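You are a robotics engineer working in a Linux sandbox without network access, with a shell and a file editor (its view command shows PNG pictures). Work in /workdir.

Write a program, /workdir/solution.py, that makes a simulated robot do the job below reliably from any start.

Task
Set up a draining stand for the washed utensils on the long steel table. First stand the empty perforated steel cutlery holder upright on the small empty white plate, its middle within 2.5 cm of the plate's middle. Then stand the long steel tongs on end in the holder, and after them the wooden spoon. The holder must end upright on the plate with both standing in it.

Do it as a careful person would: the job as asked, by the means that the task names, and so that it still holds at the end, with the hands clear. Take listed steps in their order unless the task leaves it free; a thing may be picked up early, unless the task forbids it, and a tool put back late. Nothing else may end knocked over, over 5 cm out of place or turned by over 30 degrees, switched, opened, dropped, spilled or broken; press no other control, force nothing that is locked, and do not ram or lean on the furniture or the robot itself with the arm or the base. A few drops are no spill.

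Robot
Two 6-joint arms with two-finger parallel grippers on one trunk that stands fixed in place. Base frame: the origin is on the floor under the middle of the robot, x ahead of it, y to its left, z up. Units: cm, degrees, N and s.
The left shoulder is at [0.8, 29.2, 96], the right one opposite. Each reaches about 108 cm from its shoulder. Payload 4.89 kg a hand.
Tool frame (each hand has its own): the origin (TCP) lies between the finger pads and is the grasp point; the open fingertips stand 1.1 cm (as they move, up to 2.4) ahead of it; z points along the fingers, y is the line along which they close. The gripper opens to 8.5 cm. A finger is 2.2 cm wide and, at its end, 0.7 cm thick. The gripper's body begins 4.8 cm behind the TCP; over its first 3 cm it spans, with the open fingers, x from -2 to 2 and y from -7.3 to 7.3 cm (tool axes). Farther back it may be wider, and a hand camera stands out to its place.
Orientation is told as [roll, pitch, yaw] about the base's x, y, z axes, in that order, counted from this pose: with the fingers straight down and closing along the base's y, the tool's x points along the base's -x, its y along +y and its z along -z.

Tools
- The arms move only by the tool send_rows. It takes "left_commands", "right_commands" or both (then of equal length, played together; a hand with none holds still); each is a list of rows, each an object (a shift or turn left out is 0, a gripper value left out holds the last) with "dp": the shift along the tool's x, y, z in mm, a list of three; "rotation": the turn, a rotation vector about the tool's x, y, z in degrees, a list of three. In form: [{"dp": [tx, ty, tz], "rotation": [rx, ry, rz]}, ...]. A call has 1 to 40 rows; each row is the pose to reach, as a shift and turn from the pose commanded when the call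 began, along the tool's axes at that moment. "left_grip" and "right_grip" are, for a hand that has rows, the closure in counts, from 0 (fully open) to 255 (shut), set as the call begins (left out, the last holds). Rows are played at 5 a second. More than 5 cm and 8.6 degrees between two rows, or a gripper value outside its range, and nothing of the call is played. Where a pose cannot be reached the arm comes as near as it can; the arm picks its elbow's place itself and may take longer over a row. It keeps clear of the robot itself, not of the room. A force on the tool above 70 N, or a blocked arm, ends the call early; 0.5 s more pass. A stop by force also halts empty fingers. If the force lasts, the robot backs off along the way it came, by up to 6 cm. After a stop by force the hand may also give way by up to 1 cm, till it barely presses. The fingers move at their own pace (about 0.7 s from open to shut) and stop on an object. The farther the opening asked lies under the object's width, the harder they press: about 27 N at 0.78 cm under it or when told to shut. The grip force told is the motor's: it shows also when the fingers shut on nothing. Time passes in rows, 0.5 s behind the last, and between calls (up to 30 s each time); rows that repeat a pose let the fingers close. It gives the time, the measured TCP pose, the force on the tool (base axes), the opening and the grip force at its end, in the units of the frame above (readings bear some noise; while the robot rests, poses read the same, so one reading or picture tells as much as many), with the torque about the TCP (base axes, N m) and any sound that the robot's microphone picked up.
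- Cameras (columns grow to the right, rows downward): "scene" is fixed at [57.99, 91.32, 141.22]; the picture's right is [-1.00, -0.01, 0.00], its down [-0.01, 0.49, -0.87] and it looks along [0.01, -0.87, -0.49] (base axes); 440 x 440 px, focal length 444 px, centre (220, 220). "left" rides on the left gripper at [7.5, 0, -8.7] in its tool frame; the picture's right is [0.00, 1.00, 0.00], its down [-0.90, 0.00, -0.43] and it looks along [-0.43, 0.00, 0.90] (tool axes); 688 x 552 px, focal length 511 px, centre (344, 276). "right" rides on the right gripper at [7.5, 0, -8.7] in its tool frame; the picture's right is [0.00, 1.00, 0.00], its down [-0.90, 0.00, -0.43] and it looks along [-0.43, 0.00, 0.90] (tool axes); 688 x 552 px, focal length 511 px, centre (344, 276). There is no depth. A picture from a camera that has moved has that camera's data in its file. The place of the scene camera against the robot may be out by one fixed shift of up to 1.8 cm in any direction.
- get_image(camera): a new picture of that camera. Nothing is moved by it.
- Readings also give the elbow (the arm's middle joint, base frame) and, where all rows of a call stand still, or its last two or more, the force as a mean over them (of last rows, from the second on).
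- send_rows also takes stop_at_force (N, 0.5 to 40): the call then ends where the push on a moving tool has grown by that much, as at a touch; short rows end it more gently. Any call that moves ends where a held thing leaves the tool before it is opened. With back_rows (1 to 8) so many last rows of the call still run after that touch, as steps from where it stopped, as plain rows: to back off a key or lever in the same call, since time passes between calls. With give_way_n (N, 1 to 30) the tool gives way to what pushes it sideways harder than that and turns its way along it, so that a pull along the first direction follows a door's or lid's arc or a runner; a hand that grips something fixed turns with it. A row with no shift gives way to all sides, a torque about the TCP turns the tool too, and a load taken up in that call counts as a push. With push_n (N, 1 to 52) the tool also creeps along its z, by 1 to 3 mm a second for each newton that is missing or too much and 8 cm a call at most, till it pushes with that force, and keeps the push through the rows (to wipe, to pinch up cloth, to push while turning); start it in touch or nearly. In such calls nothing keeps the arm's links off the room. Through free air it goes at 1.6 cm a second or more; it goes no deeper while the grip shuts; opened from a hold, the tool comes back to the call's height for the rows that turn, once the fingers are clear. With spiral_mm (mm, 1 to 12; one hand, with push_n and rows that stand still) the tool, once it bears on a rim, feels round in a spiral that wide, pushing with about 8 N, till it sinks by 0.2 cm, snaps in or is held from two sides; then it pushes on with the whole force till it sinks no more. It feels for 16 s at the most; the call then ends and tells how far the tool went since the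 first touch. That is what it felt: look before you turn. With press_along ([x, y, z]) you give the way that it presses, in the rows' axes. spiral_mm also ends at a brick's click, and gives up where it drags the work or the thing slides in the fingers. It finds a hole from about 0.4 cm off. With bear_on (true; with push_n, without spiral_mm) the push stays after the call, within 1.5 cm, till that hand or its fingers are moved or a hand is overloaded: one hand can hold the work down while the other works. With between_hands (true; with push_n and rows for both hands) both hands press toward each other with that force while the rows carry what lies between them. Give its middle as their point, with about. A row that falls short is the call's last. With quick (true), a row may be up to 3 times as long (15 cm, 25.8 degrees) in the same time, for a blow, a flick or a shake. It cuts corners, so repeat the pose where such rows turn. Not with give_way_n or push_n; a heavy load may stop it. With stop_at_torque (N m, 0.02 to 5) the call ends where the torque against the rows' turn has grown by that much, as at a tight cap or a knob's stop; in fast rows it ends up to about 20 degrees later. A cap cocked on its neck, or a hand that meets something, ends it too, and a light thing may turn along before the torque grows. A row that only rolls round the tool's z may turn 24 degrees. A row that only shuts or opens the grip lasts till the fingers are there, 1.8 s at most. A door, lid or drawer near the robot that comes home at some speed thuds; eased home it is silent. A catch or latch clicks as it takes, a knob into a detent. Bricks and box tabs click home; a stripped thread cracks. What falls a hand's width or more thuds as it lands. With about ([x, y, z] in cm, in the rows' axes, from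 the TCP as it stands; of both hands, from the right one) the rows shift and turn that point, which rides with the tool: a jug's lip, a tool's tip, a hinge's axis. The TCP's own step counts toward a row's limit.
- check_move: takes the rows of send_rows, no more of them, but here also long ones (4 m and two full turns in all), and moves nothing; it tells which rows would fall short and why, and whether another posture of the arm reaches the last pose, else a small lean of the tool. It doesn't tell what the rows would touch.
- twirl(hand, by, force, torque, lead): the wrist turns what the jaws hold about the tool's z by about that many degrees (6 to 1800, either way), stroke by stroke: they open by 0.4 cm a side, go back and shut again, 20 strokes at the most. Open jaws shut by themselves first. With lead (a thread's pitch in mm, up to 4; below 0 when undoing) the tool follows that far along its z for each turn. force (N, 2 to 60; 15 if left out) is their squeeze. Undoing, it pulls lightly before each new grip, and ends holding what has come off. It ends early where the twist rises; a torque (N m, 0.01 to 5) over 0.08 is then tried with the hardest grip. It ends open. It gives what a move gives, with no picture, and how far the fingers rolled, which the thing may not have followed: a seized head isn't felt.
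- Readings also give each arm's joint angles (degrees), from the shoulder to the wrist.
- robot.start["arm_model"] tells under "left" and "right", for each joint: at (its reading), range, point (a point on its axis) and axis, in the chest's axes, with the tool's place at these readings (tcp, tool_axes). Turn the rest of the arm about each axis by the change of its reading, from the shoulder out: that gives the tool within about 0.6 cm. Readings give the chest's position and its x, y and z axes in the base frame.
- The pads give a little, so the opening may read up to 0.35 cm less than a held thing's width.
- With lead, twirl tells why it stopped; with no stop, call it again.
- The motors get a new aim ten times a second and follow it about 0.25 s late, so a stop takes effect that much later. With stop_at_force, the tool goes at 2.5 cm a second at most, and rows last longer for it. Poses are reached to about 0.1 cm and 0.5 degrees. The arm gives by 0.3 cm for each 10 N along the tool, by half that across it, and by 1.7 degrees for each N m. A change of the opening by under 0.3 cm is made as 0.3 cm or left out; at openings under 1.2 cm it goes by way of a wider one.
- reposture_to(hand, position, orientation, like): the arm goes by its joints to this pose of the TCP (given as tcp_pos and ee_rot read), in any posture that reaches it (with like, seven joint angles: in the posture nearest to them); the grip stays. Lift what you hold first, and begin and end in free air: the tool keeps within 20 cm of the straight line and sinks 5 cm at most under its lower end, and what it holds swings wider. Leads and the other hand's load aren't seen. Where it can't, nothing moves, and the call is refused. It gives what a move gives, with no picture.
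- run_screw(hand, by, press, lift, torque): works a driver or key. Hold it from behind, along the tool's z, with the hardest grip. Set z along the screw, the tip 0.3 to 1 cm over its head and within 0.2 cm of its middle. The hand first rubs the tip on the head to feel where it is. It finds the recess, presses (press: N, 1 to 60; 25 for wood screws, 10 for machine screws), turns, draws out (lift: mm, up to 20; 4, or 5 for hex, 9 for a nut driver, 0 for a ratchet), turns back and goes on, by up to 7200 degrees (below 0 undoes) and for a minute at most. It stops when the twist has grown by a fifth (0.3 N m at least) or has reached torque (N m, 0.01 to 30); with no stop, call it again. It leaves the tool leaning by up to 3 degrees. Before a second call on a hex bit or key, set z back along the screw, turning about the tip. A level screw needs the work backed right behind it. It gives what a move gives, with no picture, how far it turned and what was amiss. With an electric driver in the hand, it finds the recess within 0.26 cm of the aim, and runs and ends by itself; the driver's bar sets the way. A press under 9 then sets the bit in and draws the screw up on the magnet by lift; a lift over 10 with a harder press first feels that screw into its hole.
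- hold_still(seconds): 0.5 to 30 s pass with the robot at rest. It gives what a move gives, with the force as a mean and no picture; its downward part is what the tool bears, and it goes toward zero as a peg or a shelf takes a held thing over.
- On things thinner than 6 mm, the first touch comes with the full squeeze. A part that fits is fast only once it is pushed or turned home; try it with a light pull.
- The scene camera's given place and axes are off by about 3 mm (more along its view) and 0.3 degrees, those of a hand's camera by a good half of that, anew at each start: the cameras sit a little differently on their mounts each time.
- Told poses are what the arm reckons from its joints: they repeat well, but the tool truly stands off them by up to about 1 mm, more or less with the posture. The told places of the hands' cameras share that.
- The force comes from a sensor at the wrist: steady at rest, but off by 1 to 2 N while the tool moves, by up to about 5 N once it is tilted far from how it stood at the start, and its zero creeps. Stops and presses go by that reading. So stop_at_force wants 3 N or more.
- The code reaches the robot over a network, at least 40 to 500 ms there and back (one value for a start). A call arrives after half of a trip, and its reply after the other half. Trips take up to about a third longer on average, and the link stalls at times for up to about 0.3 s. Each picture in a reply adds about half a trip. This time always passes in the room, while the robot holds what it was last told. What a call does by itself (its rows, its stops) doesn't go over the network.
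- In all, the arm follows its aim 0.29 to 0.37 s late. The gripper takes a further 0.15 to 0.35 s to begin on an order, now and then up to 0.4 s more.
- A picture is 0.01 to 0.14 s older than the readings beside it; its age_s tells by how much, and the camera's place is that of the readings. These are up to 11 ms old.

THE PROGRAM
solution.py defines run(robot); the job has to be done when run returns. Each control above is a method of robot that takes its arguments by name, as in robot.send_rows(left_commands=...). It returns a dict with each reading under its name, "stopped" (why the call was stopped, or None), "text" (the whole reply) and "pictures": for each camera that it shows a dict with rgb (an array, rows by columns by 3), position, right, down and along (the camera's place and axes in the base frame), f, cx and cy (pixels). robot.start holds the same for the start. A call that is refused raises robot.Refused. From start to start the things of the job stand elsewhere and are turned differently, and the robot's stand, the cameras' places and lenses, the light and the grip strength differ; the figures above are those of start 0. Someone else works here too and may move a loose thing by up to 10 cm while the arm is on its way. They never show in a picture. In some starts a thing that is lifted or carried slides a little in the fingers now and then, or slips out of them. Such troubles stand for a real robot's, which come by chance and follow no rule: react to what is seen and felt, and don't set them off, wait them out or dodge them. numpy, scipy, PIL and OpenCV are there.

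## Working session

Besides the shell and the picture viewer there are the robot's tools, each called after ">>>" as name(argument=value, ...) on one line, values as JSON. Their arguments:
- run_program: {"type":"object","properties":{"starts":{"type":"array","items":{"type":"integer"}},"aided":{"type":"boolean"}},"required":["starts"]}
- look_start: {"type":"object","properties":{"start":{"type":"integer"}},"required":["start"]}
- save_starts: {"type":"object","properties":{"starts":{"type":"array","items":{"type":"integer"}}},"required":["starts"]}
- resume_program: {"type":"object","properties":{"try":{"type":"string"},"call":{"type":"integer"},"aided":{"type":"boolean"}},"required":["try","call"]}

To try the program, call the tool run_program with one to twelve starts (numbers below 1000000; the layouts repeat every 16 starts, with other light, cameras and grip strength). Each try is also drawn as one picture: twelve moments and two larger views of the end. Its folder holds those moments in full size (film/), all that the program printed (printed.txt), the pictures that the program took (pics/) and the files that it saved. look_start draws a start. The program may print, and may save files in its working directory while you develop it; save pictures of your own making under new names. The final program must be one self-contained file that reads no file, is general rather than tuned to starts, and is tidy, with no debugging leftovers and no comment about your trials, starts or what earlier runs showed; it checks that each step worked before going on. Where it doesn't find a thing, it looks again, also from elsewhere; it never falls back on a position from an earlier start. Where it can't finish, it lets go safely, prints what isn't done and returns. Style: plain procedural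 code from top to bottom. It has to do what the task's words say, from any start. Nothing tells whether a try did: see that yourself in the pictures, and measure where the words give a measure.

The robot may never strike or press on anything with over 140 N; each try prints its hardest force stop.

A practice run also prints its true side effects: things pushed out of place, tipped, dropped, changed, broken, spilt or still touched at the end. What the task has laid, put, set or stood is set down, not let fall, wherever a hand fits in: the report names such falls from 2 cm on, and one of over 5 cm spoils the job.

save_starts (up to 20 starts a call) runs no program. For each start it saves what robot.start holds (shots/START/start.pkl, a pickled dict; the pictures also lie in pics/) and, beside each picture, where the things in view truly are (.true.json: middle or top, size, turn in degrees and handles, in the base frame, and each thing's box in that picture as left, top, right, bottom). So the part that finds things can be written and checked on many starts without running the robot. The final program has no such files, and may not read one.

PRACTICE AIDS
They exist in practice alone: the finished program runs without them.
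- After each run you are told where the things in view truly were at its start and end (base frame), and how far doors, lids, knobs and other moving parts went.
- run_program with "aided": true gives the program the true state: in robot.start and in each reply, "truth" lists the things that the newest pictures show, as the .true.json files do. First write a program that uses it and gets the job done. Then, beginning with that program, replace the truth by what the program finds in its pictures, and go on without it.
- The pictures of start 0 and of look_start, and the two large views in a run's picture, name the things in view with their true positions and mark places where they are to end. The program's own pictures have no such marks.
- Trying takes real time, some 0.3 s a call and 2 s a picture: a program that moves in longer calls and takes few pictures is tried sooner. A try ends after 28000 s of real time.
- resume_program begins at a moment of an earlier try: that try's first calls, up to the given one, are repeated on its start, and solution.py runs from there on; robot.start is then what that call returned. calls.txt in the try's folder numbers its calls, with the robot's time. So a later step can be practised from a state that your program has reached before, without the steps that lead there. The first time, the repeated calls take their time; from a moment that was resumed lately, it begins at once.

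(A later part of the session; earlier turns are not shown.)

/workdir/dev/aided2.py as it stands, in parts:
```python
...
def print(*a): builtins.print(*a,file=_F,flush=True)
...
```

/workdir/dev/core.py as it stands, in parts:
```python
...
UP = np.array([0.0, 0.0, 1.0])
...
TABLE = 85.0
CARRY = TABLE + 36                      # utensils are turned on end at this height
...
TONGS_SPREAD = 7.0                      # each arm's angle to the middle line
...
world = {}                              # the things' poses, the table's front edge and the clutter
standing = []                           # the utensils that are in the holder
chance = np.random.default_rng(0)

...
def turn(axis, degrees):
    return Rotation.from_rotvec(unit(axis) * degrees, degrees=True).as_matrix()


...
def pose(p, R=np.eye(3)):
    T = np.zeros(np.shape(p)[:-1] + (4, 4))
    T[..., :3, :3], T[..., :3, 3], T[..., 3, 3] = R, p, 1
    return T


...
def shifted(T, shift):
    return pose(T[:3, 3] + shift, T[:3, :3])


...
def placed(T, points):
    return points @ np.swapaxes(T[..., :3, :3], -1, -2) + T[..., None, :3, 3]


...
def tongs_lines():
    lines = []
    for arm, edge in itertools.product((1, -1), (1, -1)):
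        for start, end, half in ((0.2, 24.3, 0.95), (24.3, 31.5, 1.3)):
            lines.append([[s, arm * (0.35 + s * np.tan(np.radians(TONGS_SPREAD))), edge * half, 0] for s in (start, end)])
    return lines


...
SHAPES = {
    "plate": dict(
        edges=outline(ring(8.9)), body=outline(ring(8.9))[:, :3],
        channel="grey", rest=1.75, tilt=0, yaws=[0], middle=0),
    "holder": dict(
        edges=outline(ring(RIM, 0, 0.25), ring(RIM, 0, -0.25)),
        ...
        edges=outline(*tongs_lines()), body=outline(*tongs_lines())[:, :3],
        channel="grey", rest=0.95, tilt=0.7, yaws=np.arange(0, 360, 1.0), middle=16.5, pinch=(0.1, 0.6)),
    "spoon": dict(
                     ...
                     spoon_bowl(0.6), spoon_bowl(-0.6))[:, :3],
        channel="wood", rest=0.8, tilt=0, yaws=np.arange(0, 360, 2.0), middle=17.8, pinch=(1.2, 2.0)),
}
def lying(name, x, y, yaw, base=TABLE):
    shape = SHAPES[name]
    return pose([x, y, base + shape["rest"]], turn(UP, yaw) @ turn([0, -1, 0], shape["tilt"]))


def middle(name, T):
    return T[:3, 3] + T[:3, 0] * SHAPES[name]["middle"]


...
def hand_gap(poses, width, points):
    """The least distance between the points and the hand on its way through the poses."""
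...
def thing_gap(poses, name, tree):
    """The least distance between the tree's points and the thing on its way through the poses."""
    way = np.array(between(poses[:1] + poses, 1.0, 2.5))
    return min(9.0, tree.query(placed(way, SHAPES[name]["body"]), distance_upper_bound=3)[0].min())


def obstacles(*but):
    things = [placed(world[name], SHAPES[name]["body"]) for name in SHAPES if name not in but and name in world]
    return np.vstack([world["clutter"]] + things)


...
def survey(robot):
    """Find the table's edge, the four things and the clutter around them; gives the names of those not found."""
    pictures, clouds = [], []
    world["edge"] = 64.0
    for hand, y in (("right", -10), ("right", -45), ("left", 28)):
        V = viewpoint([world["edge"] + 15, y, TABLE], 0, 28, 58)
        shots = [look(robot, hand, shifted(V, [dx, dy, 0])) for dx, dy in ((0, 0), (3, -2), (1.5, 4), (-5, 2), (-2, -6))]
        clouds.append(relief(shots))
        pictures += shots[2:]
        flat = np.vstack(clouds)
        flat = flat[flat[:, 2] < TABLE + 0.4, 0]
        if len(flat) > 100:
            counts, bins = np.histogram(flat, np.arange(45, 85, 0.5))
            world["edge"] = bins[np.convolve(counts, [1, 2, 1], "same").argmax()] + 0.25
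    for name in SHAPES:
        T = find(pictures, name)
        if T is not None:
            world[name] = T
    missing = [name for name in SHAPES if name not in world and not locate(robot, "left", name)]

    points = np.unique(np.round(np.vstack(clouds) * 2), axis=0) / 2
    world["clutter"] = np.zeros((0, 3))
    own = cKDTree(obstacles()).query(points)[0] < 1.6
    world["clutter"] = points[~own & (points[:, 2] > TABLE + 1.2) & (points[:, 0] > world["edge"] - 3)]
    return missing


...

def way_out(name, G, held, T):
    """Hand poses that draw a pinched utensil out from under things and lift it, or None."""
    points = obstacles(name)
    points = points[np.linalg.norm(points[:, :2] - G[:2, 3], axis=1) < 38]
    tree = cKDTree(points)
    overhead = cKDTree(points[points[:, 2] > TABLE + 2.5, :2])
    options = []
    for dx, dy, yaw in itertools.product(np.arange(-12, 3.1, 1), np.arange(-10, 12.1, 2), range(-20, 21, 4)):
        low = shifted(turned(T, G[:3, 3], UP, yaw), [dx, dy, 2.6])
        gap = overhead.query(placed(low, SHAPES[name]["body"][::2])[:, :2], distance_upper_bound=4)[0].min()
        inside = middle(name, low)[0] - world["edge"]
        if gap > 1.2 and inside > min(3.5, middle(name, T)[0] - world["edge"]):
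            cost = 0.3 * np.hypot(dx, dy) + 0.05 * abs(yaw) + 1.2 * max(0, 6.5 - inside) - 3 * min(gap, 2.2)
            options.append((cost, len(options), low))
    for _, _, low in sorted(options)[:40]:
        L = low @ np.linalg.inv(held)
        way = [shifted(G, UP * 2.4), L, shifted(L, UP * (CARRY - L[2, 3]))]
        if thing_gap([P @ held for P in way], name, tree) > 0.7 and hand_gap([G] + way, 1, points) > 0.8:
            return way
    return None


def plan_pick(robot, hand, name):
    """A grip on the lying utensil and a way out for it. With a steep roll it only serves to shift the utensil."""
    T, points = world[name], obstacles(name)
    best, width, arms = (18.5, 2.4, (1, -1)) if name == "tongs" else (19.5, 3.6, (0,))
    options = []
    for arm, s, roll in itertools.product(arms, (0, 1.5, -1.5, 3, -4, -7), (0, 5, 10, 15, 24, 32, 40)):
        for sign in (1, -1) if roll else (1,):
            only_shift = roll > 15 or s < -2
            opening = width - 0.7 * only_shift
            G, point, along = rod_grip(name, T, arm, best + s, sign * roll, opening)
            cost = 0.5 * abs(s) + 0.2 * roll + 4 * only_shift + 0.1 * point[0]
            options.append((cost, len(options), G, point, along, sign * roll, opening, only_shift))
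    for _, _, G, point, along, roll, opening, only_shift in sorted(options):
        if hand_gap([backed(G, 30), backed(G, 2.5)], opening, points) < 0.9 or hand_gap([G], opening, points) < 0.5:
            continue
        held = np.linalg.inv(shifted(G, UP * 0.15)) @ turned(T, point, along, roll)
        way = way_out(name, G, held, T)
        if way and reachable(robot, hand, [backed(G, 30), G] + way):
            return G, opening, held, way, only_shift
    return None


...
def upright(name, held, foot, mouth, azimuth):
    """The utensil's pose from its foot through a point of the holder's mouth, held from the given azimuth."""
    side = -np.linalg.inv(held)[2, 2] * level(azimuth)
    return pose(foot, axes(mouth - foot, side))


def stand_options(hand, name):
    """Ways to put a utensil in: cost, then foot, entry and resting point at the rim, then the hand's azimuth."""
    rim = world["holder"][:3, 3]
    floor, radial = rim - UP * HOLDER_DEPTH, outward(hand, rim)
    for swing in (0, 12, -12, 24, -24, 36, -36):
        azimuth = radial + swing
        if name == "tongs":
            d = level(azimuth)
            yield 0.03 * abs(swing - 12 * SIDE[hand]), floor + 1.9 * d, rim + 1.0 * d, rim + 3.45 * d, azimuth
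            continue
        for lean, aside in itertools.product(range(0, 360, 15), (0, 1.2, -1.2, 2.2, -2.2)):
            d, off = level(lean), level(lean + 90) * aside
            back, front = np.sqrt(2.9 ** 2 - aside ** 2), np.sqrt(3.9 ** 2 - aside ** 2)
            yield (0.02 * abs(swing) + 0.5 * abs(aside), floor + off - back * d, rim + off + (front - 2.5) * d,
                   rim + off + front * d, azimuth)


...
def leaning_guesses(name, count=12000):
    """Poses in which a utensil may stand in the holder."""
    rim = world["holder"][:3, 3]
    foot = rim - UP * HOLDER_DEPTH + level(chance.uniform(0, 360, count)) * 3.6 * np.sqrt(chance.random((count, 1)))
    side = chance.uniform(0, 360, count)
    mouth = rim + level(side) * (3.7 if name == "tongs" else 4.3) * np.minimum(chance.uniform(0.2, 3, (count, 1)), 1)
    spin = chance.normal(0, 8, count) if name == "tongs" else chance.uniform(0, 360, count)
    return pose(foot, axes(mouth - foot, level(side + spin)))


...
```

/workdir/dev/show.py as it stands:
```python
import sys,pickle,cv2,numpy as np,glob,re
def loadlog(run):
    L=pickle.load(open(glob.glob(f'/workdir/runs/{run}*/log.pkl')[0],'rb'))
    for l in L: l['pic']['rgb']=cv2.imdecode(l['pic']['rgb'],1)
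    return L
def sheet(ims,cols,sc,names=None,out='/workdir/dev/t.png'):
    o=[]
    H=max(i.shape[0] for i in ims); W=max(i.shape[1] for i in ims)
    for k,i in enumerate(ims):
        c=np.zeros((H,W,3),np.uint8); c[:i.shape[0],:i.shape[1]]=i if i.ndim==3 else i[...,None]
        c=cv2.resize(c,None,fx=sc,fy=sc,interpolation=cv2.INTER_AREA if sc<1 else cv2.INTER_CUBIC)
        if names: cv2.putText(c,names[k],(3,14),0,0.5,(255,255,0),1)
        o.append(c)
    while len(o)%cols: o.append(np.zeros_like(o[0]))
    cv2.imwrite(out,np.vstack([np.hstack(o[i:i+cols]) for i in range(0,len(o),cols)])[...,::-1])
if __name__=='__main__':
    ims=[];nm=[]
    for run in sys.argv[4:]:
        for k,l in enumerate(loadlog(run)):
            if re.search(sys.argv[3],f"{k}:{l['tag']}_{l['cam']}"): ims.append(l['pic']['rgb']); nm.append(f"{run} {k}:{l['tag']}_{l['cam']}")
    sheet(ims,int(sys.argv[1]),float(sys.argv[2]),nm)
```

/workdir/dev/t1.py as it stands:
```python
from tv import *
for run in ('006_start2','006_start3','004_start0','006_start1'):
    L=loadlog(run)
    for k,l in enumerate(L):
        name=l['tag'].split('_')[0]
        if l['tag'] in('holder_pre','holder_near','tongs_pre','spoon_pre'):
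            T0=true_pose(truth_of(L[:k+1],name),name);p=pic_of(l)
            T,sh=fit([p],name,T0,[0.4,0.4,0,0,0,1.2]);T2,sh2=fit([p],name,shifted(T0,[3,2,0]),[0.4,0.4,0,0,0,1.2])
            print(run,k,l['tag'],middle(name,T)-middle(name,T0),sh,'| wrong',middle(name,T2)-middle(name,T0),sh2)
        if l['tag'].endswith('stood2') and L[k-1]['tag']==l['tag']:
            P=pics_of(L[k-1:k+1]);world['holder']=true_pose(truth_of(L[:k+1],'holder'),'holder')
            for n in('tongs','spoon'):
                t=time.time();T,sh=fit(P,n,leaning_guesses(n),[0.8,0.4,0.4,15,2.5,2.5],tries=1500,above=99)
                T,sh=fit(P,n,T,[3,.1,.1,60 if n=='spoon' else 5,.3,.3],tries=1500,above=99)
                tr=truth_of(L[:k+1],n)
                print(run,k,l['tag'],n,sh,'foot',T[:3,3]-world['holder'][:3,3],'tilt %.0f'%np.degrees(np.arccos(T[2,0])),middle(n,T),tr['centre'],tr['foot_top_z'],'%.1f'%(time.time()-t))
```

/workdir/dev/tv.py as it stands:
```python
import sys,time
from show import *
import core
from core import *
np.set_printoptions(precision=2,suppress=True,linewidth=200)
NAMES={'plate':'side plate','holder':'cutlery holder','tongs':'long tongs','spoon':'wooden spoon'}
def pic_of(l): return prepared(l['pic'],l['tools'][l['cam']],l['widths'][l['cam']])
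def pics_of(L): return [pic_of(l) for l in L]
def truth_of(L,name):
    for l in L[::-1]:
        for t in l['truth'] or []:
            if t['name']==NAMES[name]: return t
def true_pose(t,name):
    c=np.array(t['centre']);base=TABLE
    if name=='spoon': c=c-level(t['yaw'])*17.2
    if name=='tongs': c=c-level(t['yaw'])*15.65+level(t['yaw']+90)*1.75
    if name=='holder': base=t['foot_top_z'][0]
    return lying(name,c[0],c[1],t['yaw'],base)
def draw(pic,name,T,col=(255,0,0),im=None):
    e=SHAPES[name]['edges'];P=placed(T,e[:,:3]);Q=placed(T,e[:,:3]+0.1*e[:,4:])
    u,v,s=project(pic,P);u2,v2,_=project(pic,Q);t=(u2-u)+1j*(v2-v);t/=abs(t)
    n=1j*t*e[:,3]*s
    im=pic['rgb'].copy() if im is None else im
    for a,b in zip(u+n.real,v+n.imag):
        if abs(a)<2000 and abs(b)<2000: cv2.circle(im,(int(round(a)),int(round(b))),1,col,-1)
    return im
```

```bash
cd /workdir; grep -v "^  pic" runs/011_start32/out.txt | cut -c1-220 | head -150; ls runs/011_start32
```

```text
t=2.3 r [59.74, -9.98, 127.83] [-0.1, -2.5, 0.0] w 8.51 F [-0.5, -0.1, 0.2]    
t=3.5 r [62.53, -12.04, 127.89] [0.0, -2.5, 0.0] w 8.51 F [0.1, 1.0, 0.1]    
t=5.0 r [61.2, -6.01, 127.88] [0.1, -2.7, 0.0] w 8.51 F [0.1, -0.4, -0.1]    
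t=6.4 r [54.67, -8.01, 127.81] [0.2, -2.9, -0.1] w 8.51 F [0.7, -0.2, -0.3]    
t=7.7 r [57.68, -16.01, 127.88] [-0.2, -2.5, 0.0] w 8.51 F [-0.1, 0.4, 0.0]    
t=12.9 r [60.4, -44.96, 127.91] [-0.1, -2.6, 0.1] w 8.51 F [0.1, 0.4, -0.5]    
t=14.1 r [63.4, -46.94, 127.86] [-0.1, -2.5, 0.1] w 8.51 F [-0.3, 0.4, -0.3]    
t=15.5 r [61.93, -41.03, 127.91] [0.2, -2.8, 0.0] w 8.51 F [0.2, -0.5, -0.3]    
t=16.9 r [55.41, -43.01, 127.84] [-0.1, -2.6, 0.0] w 8.51 F [0.2, 0.1, -0.2]    
t=18.3 r [58.41, -51.04, 127.79] [0.2, -2.4, 0.0] w 8.51 F [-0.2, 0.7, -0.2]    
t=22.9 l [60.4, 27.98, 127.82] [-0.2, -2.5, -0.1] w 8.51 F [-0.1, 0.1, -0.5]    
t=24.1 l [63.41, 26.05, 127.87] [0.4, -2.7, -0.1] w 8.51 F [0.0, -0.1, -0.1]    
t=25.5 l [61.91, 31.92, 127.86] [-0.2, -2.6, -0.1] w 8.51 F [0.6, -0.5, -0.4]    
t=26.9 l [55.36, 29.99, 127.88] [-0.1, -2.6, 0.4] w 8.51 F [0.4, 0.4, -0.7]    
t=28.2 l [58.43, 22.05, 127.76] [0.0, -2.5, -0.1] w 8.51 F [0.3, 0.6, -0.4]    
  fit['plate'] -> [<[75.34 -4.92 86.75] x[1. 0. 0.]>,arr(8,)] cpu 0.8 ([75.6, -5.1, 85.9], 14.0, 0, [85.0, 86.8])
  fit['holder'] -> [<[81.82 16.37 98.3 ] x[1. 0. 0.]>,[0.49 0.58 0.58 0.53]] cpu 0.7 ([82.0, 16.2, 91.8], 72.0, 0, [85.0, 98.5])
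  fit['tongs'] -> [<[ 67.32 -26.69  85.95] x[ 0.22 -0.97  0.01]>,[0.47 0.56 0.51 0.51 0.53 0.53]] cpu 0.9 ([69.4, -42.7, 86.3], -77.0, 0, [85.0, 87.6])
  fit['spoon'] -> [<[70.95 48.08 85.8 ] x[-0.01 -1.    0.  ]>,[0.62 0.58 0.67 0.66 0.68]] cpu 0.8 ([71.0, 30.8, 85.8], -90.0, 0, [85.0, 86.6])
  survey[] -> [] cpu 15.6
t=39.6 r [60.36, -15.01, 122.12] [0.1, -14.7, 44.6] w 8.51 F [0.4, 0.1, 0.1]    
  reachable['left'] -> True cpu 0.0
t=42.1 l [83.49, 21.4, 119.16] [-4.7, -24.8, -16.9] w 4.52 F [0.3, -0.1, -0.6]    
t=43.6 l [83.4, 21.47, 112.01] [-4.7, -24.9, -16.8] w 4.52 F [0.4, 0.0, 0.5]    
  fit['holder'] -> [<[82.14 16.2  98.3 ] x[1. 0. 0.]>,[0.61]] cpu 0.0 ([82.0, 16.2, 91.8], 72.0, 0, [85.0, 98.5])
t=45.4 l [83.41, 21.44, 102.08] [-4.4, -25.2, -16.6] w 4.52 F [1.1, -0.3, 0.4]    
  fit['holder'] -> [<[81.91 16.35 98.3 ] x[1. 0. 0.]>,[0.51]] cpu 0.0 ([82.0, 16.2, 91.8], 72.0, 0, [85.0, 98.5])
t=48.8 l [83.37, 21.51, 97.1] [-4.3, -24.7, -16.7] w 4.52 F [1.1, 0.0, 0.1] {'stop_at_force': 4}   
  fit['holder'] -> [<[82.36 15.91 98.3 ] x[1. 0. 0.]>,[0.38]] cpu 0.0 ([82.0, 16.2, 91.8], 72.0, 0, [85.0, 98.5])
  reach_down['left', 'holder'] -> True cpu 0.2 ([82.0, 16.2, 91.8], 72.0, 0, [85.0, 98.5])
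t=51.6 l [83.37, 21.47, 97.14] [-4.4, -24.7, -16.6] w 0.87 F [0.8, -0.1, -0.2]    
t=53.7 l [83.39, 21.47, 100.56] [-4.6, -24.7, -16.6] w 0.87 F [0.8, -0.5, -2.0]    
t=59.8 l [78.19, -0.33, 100.93] [-4.4, -24.7, -32.2] w 0.87 F [0.4, 0.5, -2.1]    
  fit['plate'] -> [<[88.78  5.99 86.75] x[1. 0. 0.]>,[0.64]] cpu 0.1 ([75.6, -5.1, 85.9], 14.0, 0, [85.0, 86.8])
  fit['holder'] -> [<[ 75.46  -4.61 102.41] x[ 0.82 -0.57  0.01]>,[0.5]] cpu 0.1 ([75.6, -4.6, 95.6], 55.0, 1, [88.8, 102.5])
t=65.7 l [90.22, 10.19, 100.62] [-4.8, -24.6, -21.9] w 0.87 F [-14.2, -6.9, 0.7]  ERR 0.7 q [9.4, 47.0, 0.0, 52.4, 122.5, 80.1, -11.5]  
  fit['plate'] -> [<[75.36 -5.14 86.75] x[1. 0. 0.]>,[0.57]] cpu 0.1 ([75.6, -5.1, 85.9], 14.0, 0, [85.0, 86.8])
  fit['holder'] -> [<[ 88.42   5.71 101.87] x[ 0.89 -0.45  0.06]>,[0.39]] cpu 0.1 ([88.5, 5.5, 95.3], 65.0, 2, [88.3, 102.4])
t=71.6 l [78.22, -0.64, 100.59] [-3.8, -20.9, -28.9] w 0.87 F [0.6, -0.7, -1.8]  ERR 0.6 q [19.3, 38.7, 0.0, 65.2, 123.9, 82.8, -9.1]  
  fit['plate'] -> [<[88.65  4.86 86.75] x[1. 0. 0.]>,[0.59]] cpu 0.1 ([75.6, -5.1, 85.9], 14.0, 0, [85.0, 86.8])
  fit['holder'] -> [<[ 76.04  -5.05 101.86] x[ 0.78 -0.62 -0.06]>,[0.49]] cpu 0.1 ([75.8, -4.9, 95.2], 59.0, 2, [88.2, 102.2])
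t=77.3 l [89.76, 9.65, 100.61] [-5.6, -23.9, -14.3] w 0.87 F [-0.9, 0.4, -1.1]    
  fit['plate'] -> [<[75.37 -5.18 86.75] x[1. 0. 0.]>,[0.58]] cpu 0.1 ([75.6, -5.1, 85.9], 14.0, 0, [85.0, 86.8])
  fit['holder'] -> [<[ 88.82   4.99 101.73] x[ 0.91 -0.41  0.06]>,[0.36]] cpu 0.1 ([88.6, 4.7, 95.4], 73.0, 2, [88.3, 102.4])
t=82.8 l [77.07, -0.67, 101.02] [-4.2, -21.2, -24.6] w 0.87 F [0.3, -0.5, -2.0]    
  fit['plate'] -> [<[88.06  4.97 86.75] x[1. 0. 0.]>,[0.63]] cpu 0.1 ([75.6, -5.1, 85.9], 14.0, 0, [85.0, 86.8])
  fit['holder'] -> [<[ 75.1   -5.21 102.24] x[ 0.78 -0.62  0.01]>,[0.53]] cpu 0.1 ([75.0, -5.2, 95.7], 63.0, 2, [88.7, 102.7])
t=89.6 l [77.11, -0.75, 98.0] [-4.1, -20.8, -24.6] w 0.87 F [0.8, 0.3, 0.3] {'stop_at_force': 4}  STOP stopped in row 29 (left hand): the force on the tool changed by as muc 
  carry_holder['left'] -> True cpu 1.3
t=92.0 l [77.11, -0.75, 98.0] [-4.1, -20.8, -24.6] w 3.51 F [1.1, 0.1, 0.0]    
t=93.7 l [77.04, -0.74, 101.99] [-4.1, -20.8, -24.6] w 3.51 F [0.8, -0.1, -0.3]    
t=95.8 l [77.09, -0.87, 120.97] [-4.1, -20.8, -24.6] w 3.51 F [1.0, 0.1, -0.6]    
t=97.7 l [72.89, 15.09, 122.08] [0.2, -14.5, -45.0] w 8.51 F [0.6, -0.7, 0.1]    
t=99.8 r [72.9, -5.14, 121.94] [0.0, -14.4, 45.2] w 8.51 F [0.5, -0.2, 0.2]    
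  fit['plate'] -> [<[75.56 -4.75 86.75] x[1. 0. 0.]>,[0.43 0.21]] cpu 0.1 ([75.6, -5.1, 85.9], 14.0, 0, [85.0, 86.8])
  fit['holder'] -> [<[75.14 -5.17 98.3 ] x[1. 0. 0.]>,[0.4  0.45]] cpu 0.1 ([74.9, -5.1, 92.5], 62.0, 0, [85.7, 99.2])
  fit['holder'] -> [<[74.93 -4.92 99.  ] x[1. 0. 0.]>,[0.45 0.54]] cpu 0.1 ([74.9, -5.1, 92.5], 62.0, 0, [85.7, 99.2])
  holder_offset['left'] -> 0.65 cpu 0.6
t=102.6 l [57.7, 27.24, 133.83] [-0.1, -36.6, -61.6] w 8.51 F [0.7, 0.2, -0.2]    
t=105.7 r [60.18, -37.77, 123.85] [0.2, -5.8, -0.2] w 8.51 F [0.1, 0.0, 0.1]    
t=107.5 r [66.7, -47.79, 126.47] [-0.1, 4.2, -0.2] w 8.51 F [-0.1, 0.1, 0.0]    
  fit['tongs'] -> [<[ 67.41 -26.78  85.95] x[ 0.22 -0.97  0.01]>,[0.5  0.53]] cpu 0.2 ([69.4, -42.7, 86.3], -77.0, 0, [85.0, 87.6])
  locate['right', 'tongs'] -> True cpu 1.1
  reachable['right'] -> True cpu 0.0
  plan_pick['right', 'tongs'] -> [<[ 69.06 -45.87  87.63] x[-0.1   0.93  0.34]>,2.40,<[17.37  0.35  8.28] x[-0.93  0.12 -0.35]>,[<[ 69.06 -45.87  90.03] x[-0.1   0.93  0.34]>,<[ 66.06 -43.87  90.38] x[0.03 0.94 0.34]>,<[
t=112.6 r [70.09, -56.04, 115.85] [-0.3, 20.0, -84.1] w 2.39 F [0.6, -0.5, 0.4]    
t=114.9 r [69.58, -51.0, 101.74] [-0.3, 20.0, -84.0] w 2.39 F [0.8, 0.3, 0.4]    
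  fit['tongs'] -> [<[ 67.88 -26.92  85.95] x[ 0.22 -0.97  0.01]>,[0.66]] cpu 0.1 ([69.4, -42.7, 86.3], -77.0, 0, [85.0, 87.6])
t=116.9 r [69.66, -47.5, 92.25] [0.0, 19.8, -83.9] w 2.39 F [0.4, 0.4, 0.4]    
  fit['tongs'] -> [<[ 67.93 -27.75  85.96] x[ 0.23 -0.97  0.01]>,[0.58]] cpu 0.0 ([69.4, -42.7, 86.3], -77.0, 0, [85.0, 87.6])
t=119.8 r [69.59, -46.11, 88.61] [0.3, 20.2, -83.8] w 2.39 F [0.8, 0.0, 0.6] {'stop_at_force': 5}   
t=123.9 r [69.52, -45.87, 87.63] [0.0, 19.8, -84.4] w 2.39 F [0.8, 0.1, 1.4] {'stop_at_force': 4}  STOP stopped in row 18 (right hand): the force on the tool changed by as mu 
t=124.8 r [69.51, -45.9, 87.83] [0.0, 19.8, -84.4] w 2.39 F [0.8, -0.6, 0.0]    
  fit['tongs'] -> [<[ 68.02 -27.83  85.96] x[ 0.22 -0.98  0.01]>,[0.52]] cpu 0.0 ([69.4, -42.7, 86.3], -77.0, 0, [85.0, 87.6])
  reach_down['right', 'tongs'] -> True cpu 0.2 ([69.4, -42.7, 86.3], -77.0, 0, [85.0, 87.6])
t=127.2 r [69.51, -45.9, 87.83] [0.0, 19.8, -84.3] w 0.25 F [0.9, -0.5, 0.0]    
t=130.3 r [66.11, -43.84, 90.43] [-0.1, 20.0, -91.8] w 0.25 F [1.2, -0.3, -0.6]    
t=133.0 r [65.96, -43.88, 95.34] [0.0, 20.4, -92.2] w 0.25 F [0.8, -0.2, -1.4]    
t=136.9 r [66.06, -43.82, 120.99] [-0.1, 19.8, -92.3] w 0.25 F [0.8, -0.3, -1.5]    
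  plan_stand['right', 'tongs'] -> None cpu 0.0
  put_in['right', 'tongs'] -> False cpu 0.0 ([66.6, -40.7, 119.5], -85.0, 0, [118.1, 120.8])
t=137.8 r [66.06, -43.84, 121.02] [0.1, 20.2, -91.8] w 0.25 F [1.1, -0.2, -1.0]    
t=151.6 r [66.07, -43.94, 90.42] [0.0, 20.0, -92.4] w 0.25 F [0.6, 0.0, -0.3] {'stop_at_force': 5}   
t=157.1 r [66.09, -43.89, 87.84] [-0.1, 19.9, -92.0] w 0.25 F [0.4, 0.0, 0.8] {'stop_at_force': 4}  STOP stopped in row 25 (right hand): the force on the tool changed by as mu 
t=159.4 r [66.09, -43.89, 87.84] [-0.1, 19.9, -92.0] w 1.67 F [0.5, -0.1, 0.4]    
t=161.1 r [66.02, -43.9, 91.82] [-0.1, 19.9, -92.0] w 1.67 F [0.9, -0.1, -0.3]    
t=163.8 r [65.98, -43.82, 120.97] [0.1, 19.8, -92.0] w 1.67 F [1.0, 0.3, 0.3]    
  lay_back['right'] -> None cpu 0.0
t=165.2 l [57.62, 19.73, 128.8] [0.2, -29.7, -55.0] w 8.51 F [0.4, 0.5, 0.0]    
t=171.8 r [57.7, -29.62, 128.78] [0.0, -29.3, 55.2] w 8.51 F [1.0, 0.0, 0.2]    
  fit['plate'] -> [<[75.53 -4.89 86.75] x[1. 0. 0.]>,[0.45 0.35]] cpu 0.1 ([75.6, -5.1, 85.9], 14.0, 0, [85.0, 86.8])
  fit['holder'] -> [<[74.91 -5.03 99.  ] x[1. 0. 0.]>,[0.5  0.47]] cpu 0.1 ([74.9, -5.1, 92.5], 62.0, 0, [85.7, 99.2])
  fit['tongs'] -> [<[79.74 -6.94 85.53] x[-0.19 -0.17  0.97]>,[0.11 0.37]] cpu 0.9 ([66.7, -40.8, 86.3], -85.0, 0, [85.0, 87.6])
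  fit['tongs'] -> [<[79.45 -7.58 88.4 ] x[-0.21 -0.17  0.96]>,[0.12 0.35]] cpu 0.3 ([66.7, -40.8, 86.3], -85.0, 0, [85.0, 87.6])
  stands_in_holder['tongs'] -> False cpu 1.1 ([66.7, -40.8, 86.3], -85.0, 0, [85.0, 87.6])
t=175.2 l [45.39, 12.03, 123.3] [0.0, -39.3, -30.2] w 8.51 F [1.3, -0.5, 0.0]    
t=177.3 r [45.46, -22.03, 123.23] [0.2, -39.9, 29.9] w 8.51 F [0.5, 0.0, 1.4]    
  fit['plate'] -> [<[75.27 -4.97 86.75] x[1. 0. 0.]>,[0.48 0.46]] cpu 0.1 ([75.6, -5.1, 85.9], 14.0, 0, [85.0, 86.8])
  fit['holder'] -> [<[74.89 -4.95 99.  ] x[1. 0. 0.]>,[0.55 0.51]] cpu 0.1 ([74.9, -5.1, 92.5], 62.0, 0, [85.7, 99.2])
  fit['tongs'] -> [<[77.45 -3.89 85.76] x[-0.18 -0.13  0.98]>,[0.06 0.34]] cpu 0.8 ([66.7, -40.8, 86.3], -85.0, 0, [85.0, 87.6])
  fit['tongs'] -> [<[77.4  -4.03 88.3 ] x[-0.2  -0.13  0.97]>,[0.05 0.32]] cpu 0.3 ([66.7, -40.8, 86.3], -85.0, 0, [85.0, 87.6])
  stands_in_holder['tongs'] -> False cpu 1.1 ([66.7, -40.8, 86.3], -85.0, 0, [85.0, 87.6])
t=181.4 l [68.32, 19.62, 133.64] [-0.1, -19.5, -75.0] w 8.51 F [0.5, -0.2, -0.1]    
t=184.2 r [68.34, -29.39, 133.64] [0.3, -19.6, 75.0] w 8.51 F [0.4, 0.1, 0.1]    
  fit['plate'] -> [<[75.69 -5.04 86.75] x[1. 0. 0.]>,[0.35 0.37]] cpu 0.1 ([75.6, -5.1, 85.9], 14.0, 0, [85.0, 86.8])
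  fit['holder'] -> [<[75.02 -4.84 99.  ] x[1. 0. 0.]>,[0.51 0.49]] cpu 0.1 ([74.9, -5.1, 92.5], 62.0, 0, [85.7, 99.2])
  fit['tongs'] -> [<[70.7  -2.98 86.31] x[-0.02 -0.2   0.98]>,[0.16 0.16]] cpu 0.8 ([66.7, -40.8, 86.3], -85.0, 0, [85.0, 87.6])
  fit['tongs'] -> [<[70.6  -3.29 88.16] x[-0.01 -0.21  0.98]>,[0.18 0.15]] cpu 0.3 ([66.7, -40.8, 86.3], -85.0, 0, [85.0, 87.6])
  stands_in_holder['tongs'] -> False cpu 1.1 ([66.7, -40.8, 86.3], -85.0, 0, [85.0, 87.6])
t=187.3 l [57.7, 27.25, 133.78] [-0.1, -36.9, -61.4] w 8.51 F [0.0, -0.5, 0.1]    
t=191.0 r [60.3, -37.86, 123.98] [-0.3, -5.5, 0.0] w 8.51 F [0.4, 0.5, 0.3]    
t=192.8 r [66.67, -47.88, 126.42] [0.1, 4.3, 0.1] w 8.51 F [0.0, 0.1, 0.4]    
  fit['tongs'] -> [<[ 66.97 -24.65  85.95] x[ 0.08 -1.    0.01]>,[0.45 0.55]] cpu 0.2 ([66.7, -40.8, 86.3], -85.0, 0, [85.0, 87.6])
  locate['right', 'tongs'] -> True cpu 1.2
  reachable['right'] -> True cpu 0.0
  plan_pick['right', 'tongs'] -> [<[ 65.89 -43.78  87.63] x[0.04 0.94 0.34]>,2.40,<[17.37  0.35  8.28] x[-0.93  0.12 -0.35]>,[<[ 65.89 -43.78  90.03] x[0.04 0.94 0.34]>,<[ 65.89 -43.78  90.38] x[0.04 0.94 0.34]>,<[ 65.89
t=198.4 r [65.43, -54.08, 115.85] [0.3, 19.7, -92.1] w 2.39 F [0.6, 0.4, 0.3]    
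t=200.7 r [65.68, -48.8, 101.72] [-0.4, 20.0, -92.2] w 2.39 F [0.4, 0.4, 0.8]    
  fit['tongs'] -> [<[ 67.26 -24.81  85.95] x[ 0.09 -1.    0.01]>,[0.65]] cpu 0.1 ([66.7, -40.8, 86.3], -85.0, 0, [85.0, 87.6])
t=202.5 r [66.23, -45.53, 92.33] [0.2, 20.3, -92.5] w 2.39 F [0.7, 0.0, 0.1]    
  fit['tongs'] -> [<[ 67.14 -25.99  85.96] x[ 0.09 -1.    0.01]>,[0.57]] cpu 0.1 ([66.7, -40.8, 86.3], -85.0, 0, [85.0, 87.6])
t=205.6 r [66.3, -44.16, 88.62] [0.1, 19.9, -92.1] w 2.39 F [0.5, 0.0, 0.7] {'stop_at_force': 5}   
t=209.7 r [66.22, -43.84, 87.63] [0.1, 19.9, -92.1] w 2.39 F [0.7, 0.4, 1.3] {'stop_at_force': 4}  STOP stopped in row 18 (right hand): the force on the tool changed by as mu 
t=210.6 r [66.27, -43.76, 87.83] [0.1, 19.9, -92.1] w 2.39 F [0.6, -0.1, 0.5]    
  fit['tongs'] -> [<[ 67.23 -25.84  85.96] x[ 0.08 -1.    0.01]>,[0.52]] cpu 0.0 ([66.7, -40.8, 86.3], -85.0, 0, [85.0, 87.6])
  reach_down['right', 'tongs'] -> True cpu 0.2 ([66.7, -40.8, 86.3], -85.0, 0, [85.0, 87.6])
t=213.0 r [66.27, -43.77, 87.82] [0.1, 19.9, -92.0] w 0.25 F [0.8, 0.2, 0.0]    
t=214.9 r [65.89, -43.8, 90.37] [0.0, 19.9, -92.1] w 0.25 F [0.6, 0.2, -1.4]    
t=217.6 r [65.87, -43.81, 95.41] [-0.4, 20.0, -92.3] w 0.25 F [0.4, 0.2, -1.4]    
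t=221.4 r [65.85, -43.81, 120.99] [-0.1, 20.1, -92.2] w 0.25 F [1.0, -0.1, -0.9]    
  plan_stand['right', 'tongs'] -> None cpu 0.0
  put_in['right', 'tongs'] -> False cpu 0.0 ([66.4, -40.8, 119.5], -85.0, 0, [118.1, 120.9])
t=222.3 r [65.85, -43.83, 121.05] [0.4, 19.9, -92.1] w 0.25 F [0.8, -0.3, -0.9]    
t=236.1 r [65.84, -43.74, 90.4] [-0.2, 20.1, -92.3] w 0.25 F [0.5, -0.3, -0.4] {'stop_at_force': 5}   
t=241.7 r [65.85, -43.72, 87.8] [-0.1, 20.0, -92.3] w 0.25 F [0.3, -0.4, 1.1] {'stop_at_force': 4}  STOP stopped in row 25 (right hand): the force on the tool changed by as mu 
t=244.0 r [65.85, -43.72, 87.8] [-0.2, 20.0, -92.3] w 1.67 F [0.2, -0.3, 0.8]    
t=245.7 r [65.85, -43.71, 91.83] [-0.1, 20.0, -92.3] w 1.67 F [0.5, 0.1, -0.1]    
t=248.4 r [65.89, -43.85, 120.96] [-0.1, 20.0, -92.3] w 1.67 F [0.5, -0.1, 0.2]    
  lay_back['right'] -> None cpu 0.0
t=249.7 l [57.75, 19.83, 128.85] [-0.1, -29.8, -54.9] w 8.51 F [0.3, 0.0, 0.4]    
t=256.2 r [57.73, -29.5, 128.91] [0.2, -29.5, 55.1] w 8.51 F [1.1, -0.2, 0.6]    
  fit['plate'] -> [<[75.55 -4.91 86.75] x[1. 0. 0.]>,[0.46 0.36]] cpu 0.2 ([75.6, -5.1, 85.9], 14.0, 0, [85.0, 86.8])
  fit['holder'] -> [<[74.98 -4.97 99.  ] x[1. 0. 0.]>,[0.48 0.47]] cpu 0.2 ([74.9, -5.1, 92.5], 62.0, 0, [85.7, 99.2])
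  fit['tongs'] -> [<[77.9  -9.56 85.14] x[0.08 0.1  0.99]>,[0.08 0.47]] cpu 1.0 ([66.4, -40.7, 86.3], -85.0, 0, [85.0, 87.6])
  fit['tongs'] -> [<[77.88 -9.97 84.07] x[0.08 0.11 0.99]>,[0.11 0.5 ]] cpu 0.3 ([66.4, -40.7, 86.3], -85.0, 0, [85.0, 87.6])
  stands_in_holder['tongs'] -> False cpu 1.3 ([66.4, -40.7, 86.3], -85.0, 0, [85.0, 87.6])
t=259.9 l [45.44, 12.04, 123.16] [-0.2, -39.7, -29.8] w 8.51 F [1.3, -0.5, 0.1]    
t=261.8 r [45.57, -22.01, 123.18] [0.1, -39.8, 30.0] w 8.51 F [0.8, -0.2, 0.9]    
  fit['plate'] -> [<[75.28 -4.96 86.75] x[1. 0. 0.]>,[0.48 0.45]] cpu 0.2 ([75.6, -5.1, 85.9], 14.0, 0, [85.0, 86.8])
  fit['holder'] -> [<[74.91 -4.94 99.  ] x[1. 0. 0.]>,[0.54 0.5 ]] cpu 0.2 ([74.9, -5.1, 92.5], 62.0, 0, [85.7, 99.2])
calls.txt
film
film.png
log.pkl
out.txt
pics
printed.txt
solution.py
world.pkl
```

View /workdir/start0/pics/000_scene.png

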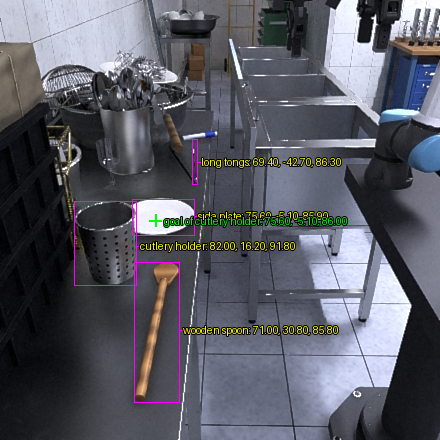

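```bash
cd /workdir/dev; cp core.py core_v1.py; python3 - <<'E'
s=open('core.py').read()
def rep(a,b):
    global s
    assert s.count(a)==1,(s.count(a),a)
    s=s.replace(a,b)
rep('''standing = []                           # the utensils that are in the holder
''','')
rep('''    for arm, edge in itertools.product((1, -1), (1, -1)):
        for start, end, half in ((0.2, 24.3, 0.95), (24.3, 31.5, 1.3)):
            lines.append([[s, arm * (0.35 + s * np.tan(np.radians(TONGS_SPREAD))), edge * half, 0] for s in (start, end)])
''','''    for arm in (1, -1):
        for start, end, z in ((0.2, 24.3, 0.8), (24.3, 31.5, 1.8), (0.2, 31.5, -0.8)):
            lines.append([[s, arm * (0.35 + s * np.tan(np.radians(TONGS_SPREAD))), z, 0] for s in (start, end)])
''')
rep('rest=0.95, tilt=0.7,','rest=0.8, tilt=0,')
s=s.replace(' tilt=0,','')
rep('''    shape = SHAPES[name]
    return pose([x, y, base + shape["rest"]], turn(UP, yaw) @ turn([0, -1, 0], shape["tilt"]))
''','''    return pose([x, y, base + SHAPES[name]["rest"]], turn(UP, yaw))
''')
rep('''    return T[:3, 3] + T[:3, 0] * SHAPES[name]["middle"]''','''    return T[..., :3, 3] + T[..., :3, 0] * SHAPES[name]["middle"]''')
rep('side = -np.linalg.inv(held)','side = np.linalg.inv(held)')
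rep('rim + 3.45 * d','rim + 3.6 * d')
rep('''    points = np.unique(np.round(np.vstack(clouds) * 2), axis=0) / 2
''','''    points = np.vstack(clouds)
    points = points[np.unique(np.round(points * 2), axis=0, return_index=True)[1]]
''')
rep('''    spin = chance.normal(0, 8, count) if name == "tongs" else chance.uniform(0, 360, count)
''','''    spin = chance.normal(0, 8, count) + chance.choice([0, 180] if name == "tongs" else range(360), count)
''')
a=s.index('def way_out'); b=s.index('def plan_pick')
s=s[:a]+'''def lifting_places(name):
    """Poses just over the table, the best first, where nothing hangs over the utensil and it is clear of the edge."""
    T, points = world[name], obstacles(name)
    overhead = cKDTree(points[points[:, 2] > TABLE + 2.5, :2])
    dx, dy, yaw = np.mgrid[-12:6.1:0.5, -10:12.1:1, -20:21:2].reshape(3, -1)
    spin = Rotation.from_rotvec(yaw[:, None] * UP, degrees=True).as_matrix()
    places = pose(middle(name, T) + np.stack([dx, dy, 0 * dx + 2.55], -1), spin) @ shifted(T, -middle(name, T))
    gap = overhead.query(placed(places, SHAPES[name]["body"][::2])[..., :2], distance_upper_bound=1.7)[0].min(1)
    inside = middle(name, places)[:, 0] - world["edge"]
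    cost = 0.15 * np.hypot(dx, dy) + 0.03 * abs(yaw) + 1.5 * np.maximum(0, 6.5 - inside) - 4 * np.minimum(gap, 1.6)
    order = [k for k in np.argsort(cost) if gap[k] > 1 and inside[k] > 2]
    return [places[k] for rank, k in enumerate(order[:4000]) if rank % (1 + rank // 5) == 0]


def way_out(name, G, held, places):
    """Hand poses that draw a pinched utensil out from under things and lift it, or None."""
    points = obstacles(name)
    points = points[np.linalg.norm(points[:, :2] - G[:2, 3], axis=1) < 38]
    tree = cKDTree(points)
    for place in places:
        L = place @ np.linalg.inv(held)
        way = [shifted(G, UP * 2.4), L, shifted(L, UP * (CARRY - L[2, 3]))]
        if thing_gap([P @ held for P in way], name, tree) > 0.7 and hand_gap([G] + way, 1, points) > 0.8:
            return way
    return None


'''+s[b:]
rep('''    T, points = world[name], obstacles(name)
    best, width''','''    T, points, places = world[name], obstacles(name), lifting_places(name)
    best, width''')
rep('way = way_out(name, G, held, T)','way = way_out(name, G, held, places)')
open('core.py','w').write(s)
E
python3 - <<'E'
print(len([r for r in range(4000) if r%(1+r//5)==0]),[r for r in range(4000) if r%(1+r//5)==0][:60])
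E
python3 t1.py
```

```text
10 [0, 1, 2, 3, 4, 6, 8, 12, 16, 20]
006_start2 4 holder_pre [-0.05  0.35  0.  ] [0.52] | wrong [1.   1.01 0.  ] [0.15]
006_start2 5 holder_near [0.52 0.13 0.  ] [0.51] | wrong [1.5  0.67 0.  ] [0.09]
006_start2 14 tongs_pre [ 0.33 -0.86  0.  ] [0.6] | wrong [4.72 1.32 0.  ] [0.17]
006_start2 15 tongs_pre [ 0.19 -0.5   0.  ] [0.6] | wrong [4.15 2.4  0.  ] [0.2]
006_start2 16 tongs_pre [ 0.25 -0.87  0.  ] [0.57] | wrong [4.24 2.8  0.  ] [0.25]
006_start2 25 tongs_stood2 tongs [0.48 0.66] foot [ -2.97  -0.76 -12.57] tilt 28 [ 85.06 -13.49 100.99] [84.7, -15.7, 100.6] [86.1, 115.1] 1.3
006_start2 25 tongs_stood2 spoon [0.24 0.  ] foot [ -2.09  -5.28 -20.43] tilt 18 [ 76.13 -15.72  95.52] [81.6, 36.7, 85.8] [85.0, 86.6] 0.7
006_start2 27 spoon_pre [0.17 0.02 0.  ] [0.7] | wrong [1.57 1.51 0.  ] [0.29]
006_start2 28 spoon_pre [0.12 0.2  0.  ] [0.69] | wrong [1.53 1.72 0.  ] [0.41]
006_start2 29 spoon_pre [0.08 0.6  0.  ] [0.67] | wrong [1.58 1.39 0.  ] [0.45]
006_start2 37 spoon_stood2 tongs [0.64 0.48] foot [ -2.76  -1.01 -12.56] tilt 28 [ 85.1  -13.32 101.  ] [84.7, -15.6, 100.6] [86.1, 115.2] 1.3
006_start2 37 spoon_stood2 spoon [0.63 0.61] foot [-1.92 -0.56 -8.24] tilt 17 [ 74.01 -13.63 107.76] [74.2, -14.1, 106.9] [89.9, 124.0] 0.7
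006_start3 4 holder_pre [-0.34 -0.01  0.  ] [0.46] | wrong [1.69 0.51 0.  ] [0.06]
006_start3 5 holder_near [-0.46 -0.65  0.  ] [0.38] | wrong [1.82 0.86 0.  ] [0.16]
006_start3 6 holder_pre [-0.26 -0.04  0.  ] [0.44] | wrong [1.23 1.43 0.  ] [0.13]
006_start3 7 holder_near [-0.17 -0.09  0.  ] [0.44] | wrong [2.35 1.92 0.  ] [0.06]
006_start3 16 tongs_pre [ 0.49 -0.95  0.  ] [0.6] | wrong [4.86 2.8  0.  ] [0.14]
006_start3 17 tongs_pre [ 0.35 -0.57  0.  ] [0.58] | wrong [4.22 2.36 0.  ] [0.21]
006_start3 18 tongs_pre [ 0.4 -0.9  0. ] [0.57] | wrong [4.4  2.42 0.  ] [0.23]
006_start3 27 tongs_stood2 tongs [0.4  0.63] foot [ -3.03  -1.62 -12.6 ] tilt 29 [ 77.91  -7.78 100.87] [78.1, -9.8, 100.6] [86.1, 115.1] 1.3
006_start3 27 tongs_stood2 spoon [0.   0.26] foot [ -3.39  -3.42 -18.53] tilt 26 [76.48 -8.32 96.48] [64.0, 21.8, 85.8] [85.0, 86.6] 0.7
006_start3 29 spoon_pre [ 0.25 -0.04  0.  ] [0.68] | wrong [1.66 1.27 0.  ] [0.26]
006_start3 30 spoon_pre [ 0.24 -0.07  0.  ] [0.67] | wrong [1.52 2.65 0.  ] [0.4]
006_start3 31 spoon_pre [0.22 0.29 0.  ] [0.62] | wrong [1.61 1.83 0.  ] [0.45]
006_start3 39 spoon_stood2 tongs [0.63 0.5 ] foot [ -2.96  -1.55 -12.54] tilt 28 [ 78.14  -7.79 100.97] [78.2, -9.8, 100.6] [86.1, 115.2] 1.4
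006_start3 39 spoon_stood2 spoon [0.64 0.61] foot [ -3.4   -1.82 -10.23] tilt 4 [ 69.69 -12.13 106.54] [70.0, -12.0, 106.0] [88.6, 123.3] 0.8
004_start0 4 holder_pre [0.   0.07 0.  ] [0.46] | wrong [1.4  0.97 0.  ] [0.15]
004_start0 5 holder_near [0.12 0.09 0.  ] [0.47] | wrong [1.26 0.62 0.  ] [0.15]
004_start0 6 holder_near [ 0.38 -0.01  0.  ] [0.41] | wrong [1.18 0.61 0.  ] [0.21]
004_start0 13 tongs_pre [ 0.1  -0.11  0.  ] [0.57] | wrong [4.5  2.18 0.  ] [0.12]
004_start0 14 tongs_pre [ 0.05 -1.15  0.  ] [0.44] | wrong [4.42 1.89 0.  ] [0.23]
004_start0 26 spoon_pre [-0.02 -0.15  0.  ] [0.7] | wrong [1.53 1.38 0.  ] [0.28]
004_start0 27 spoon_pre [0.04 0.08 0.  ] [0.67] | wrong [1.55 1.58 0.  ] [0.37]
006_start1 4 holder_pre [ 0.06 -0.1   0.  ] [0.51] | wrong [1.07 1.3  0.  ] [0.14]
006_start1 5 holder_near [0.02 0.   0.  ] [0.48] | wrong [3.49 2.04 0.  ] [0.03]
006_start1 14 tongs_pre [ 0.1  -0.17  0.  ] [0.63] | wrong [4.62 2.21 0.  ] [0.14]
006_start1 15 tongs_pre [ 0.16 -0.35  0.  ] [0.58] | wrong [4.17 2.39 0.  ] [0.19]
006_start1 16 tongs_pre [-0.13  0.58  0.  ] [0.56] | wrong [4.41 2.59 0.  ] [0.24]
```

```bash
cd /workdir/dev; python3 - <<'E'
s=open('core.py').read()
def rep(a,b):
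    global s
    assert s.count(a)==1,(s.count(a),a)
    s=s.replace(a,b)
rep('''    order = [k for k in np.argsort(cost) if gap[k] > 1 and inside[k] > 2]
    return [places[k] for rank, k in enumerate(order[:4000]) if rank % (1 + rank // 5) == 0]
''','''    order = [k for k in np.argsort(cost) if gap[k] > 1 and inside[k] > 2]
    return [places[order[k]] for k in np.unique(np.geomspace(1, 3000, 30).astype(int)) - 1 if k < len(order)]
''')
open('core.py','w').write(s)
E
python3 t4.py 011; python3 show.py 4 0.5 'carry_holder' 011; cp t.png t2.png; python3 t4.py 011 >/dev/null
```

```text
64.75
0.3724379539489746 [ 69.08 -46.28  87.79] [0.99 0.1  0.09] False
[ 67.45 -43.03  90.49] [ 1. -0.  0.]
[ 67.45 -43.03 121.  ] [ 1. -0.  0.]
```

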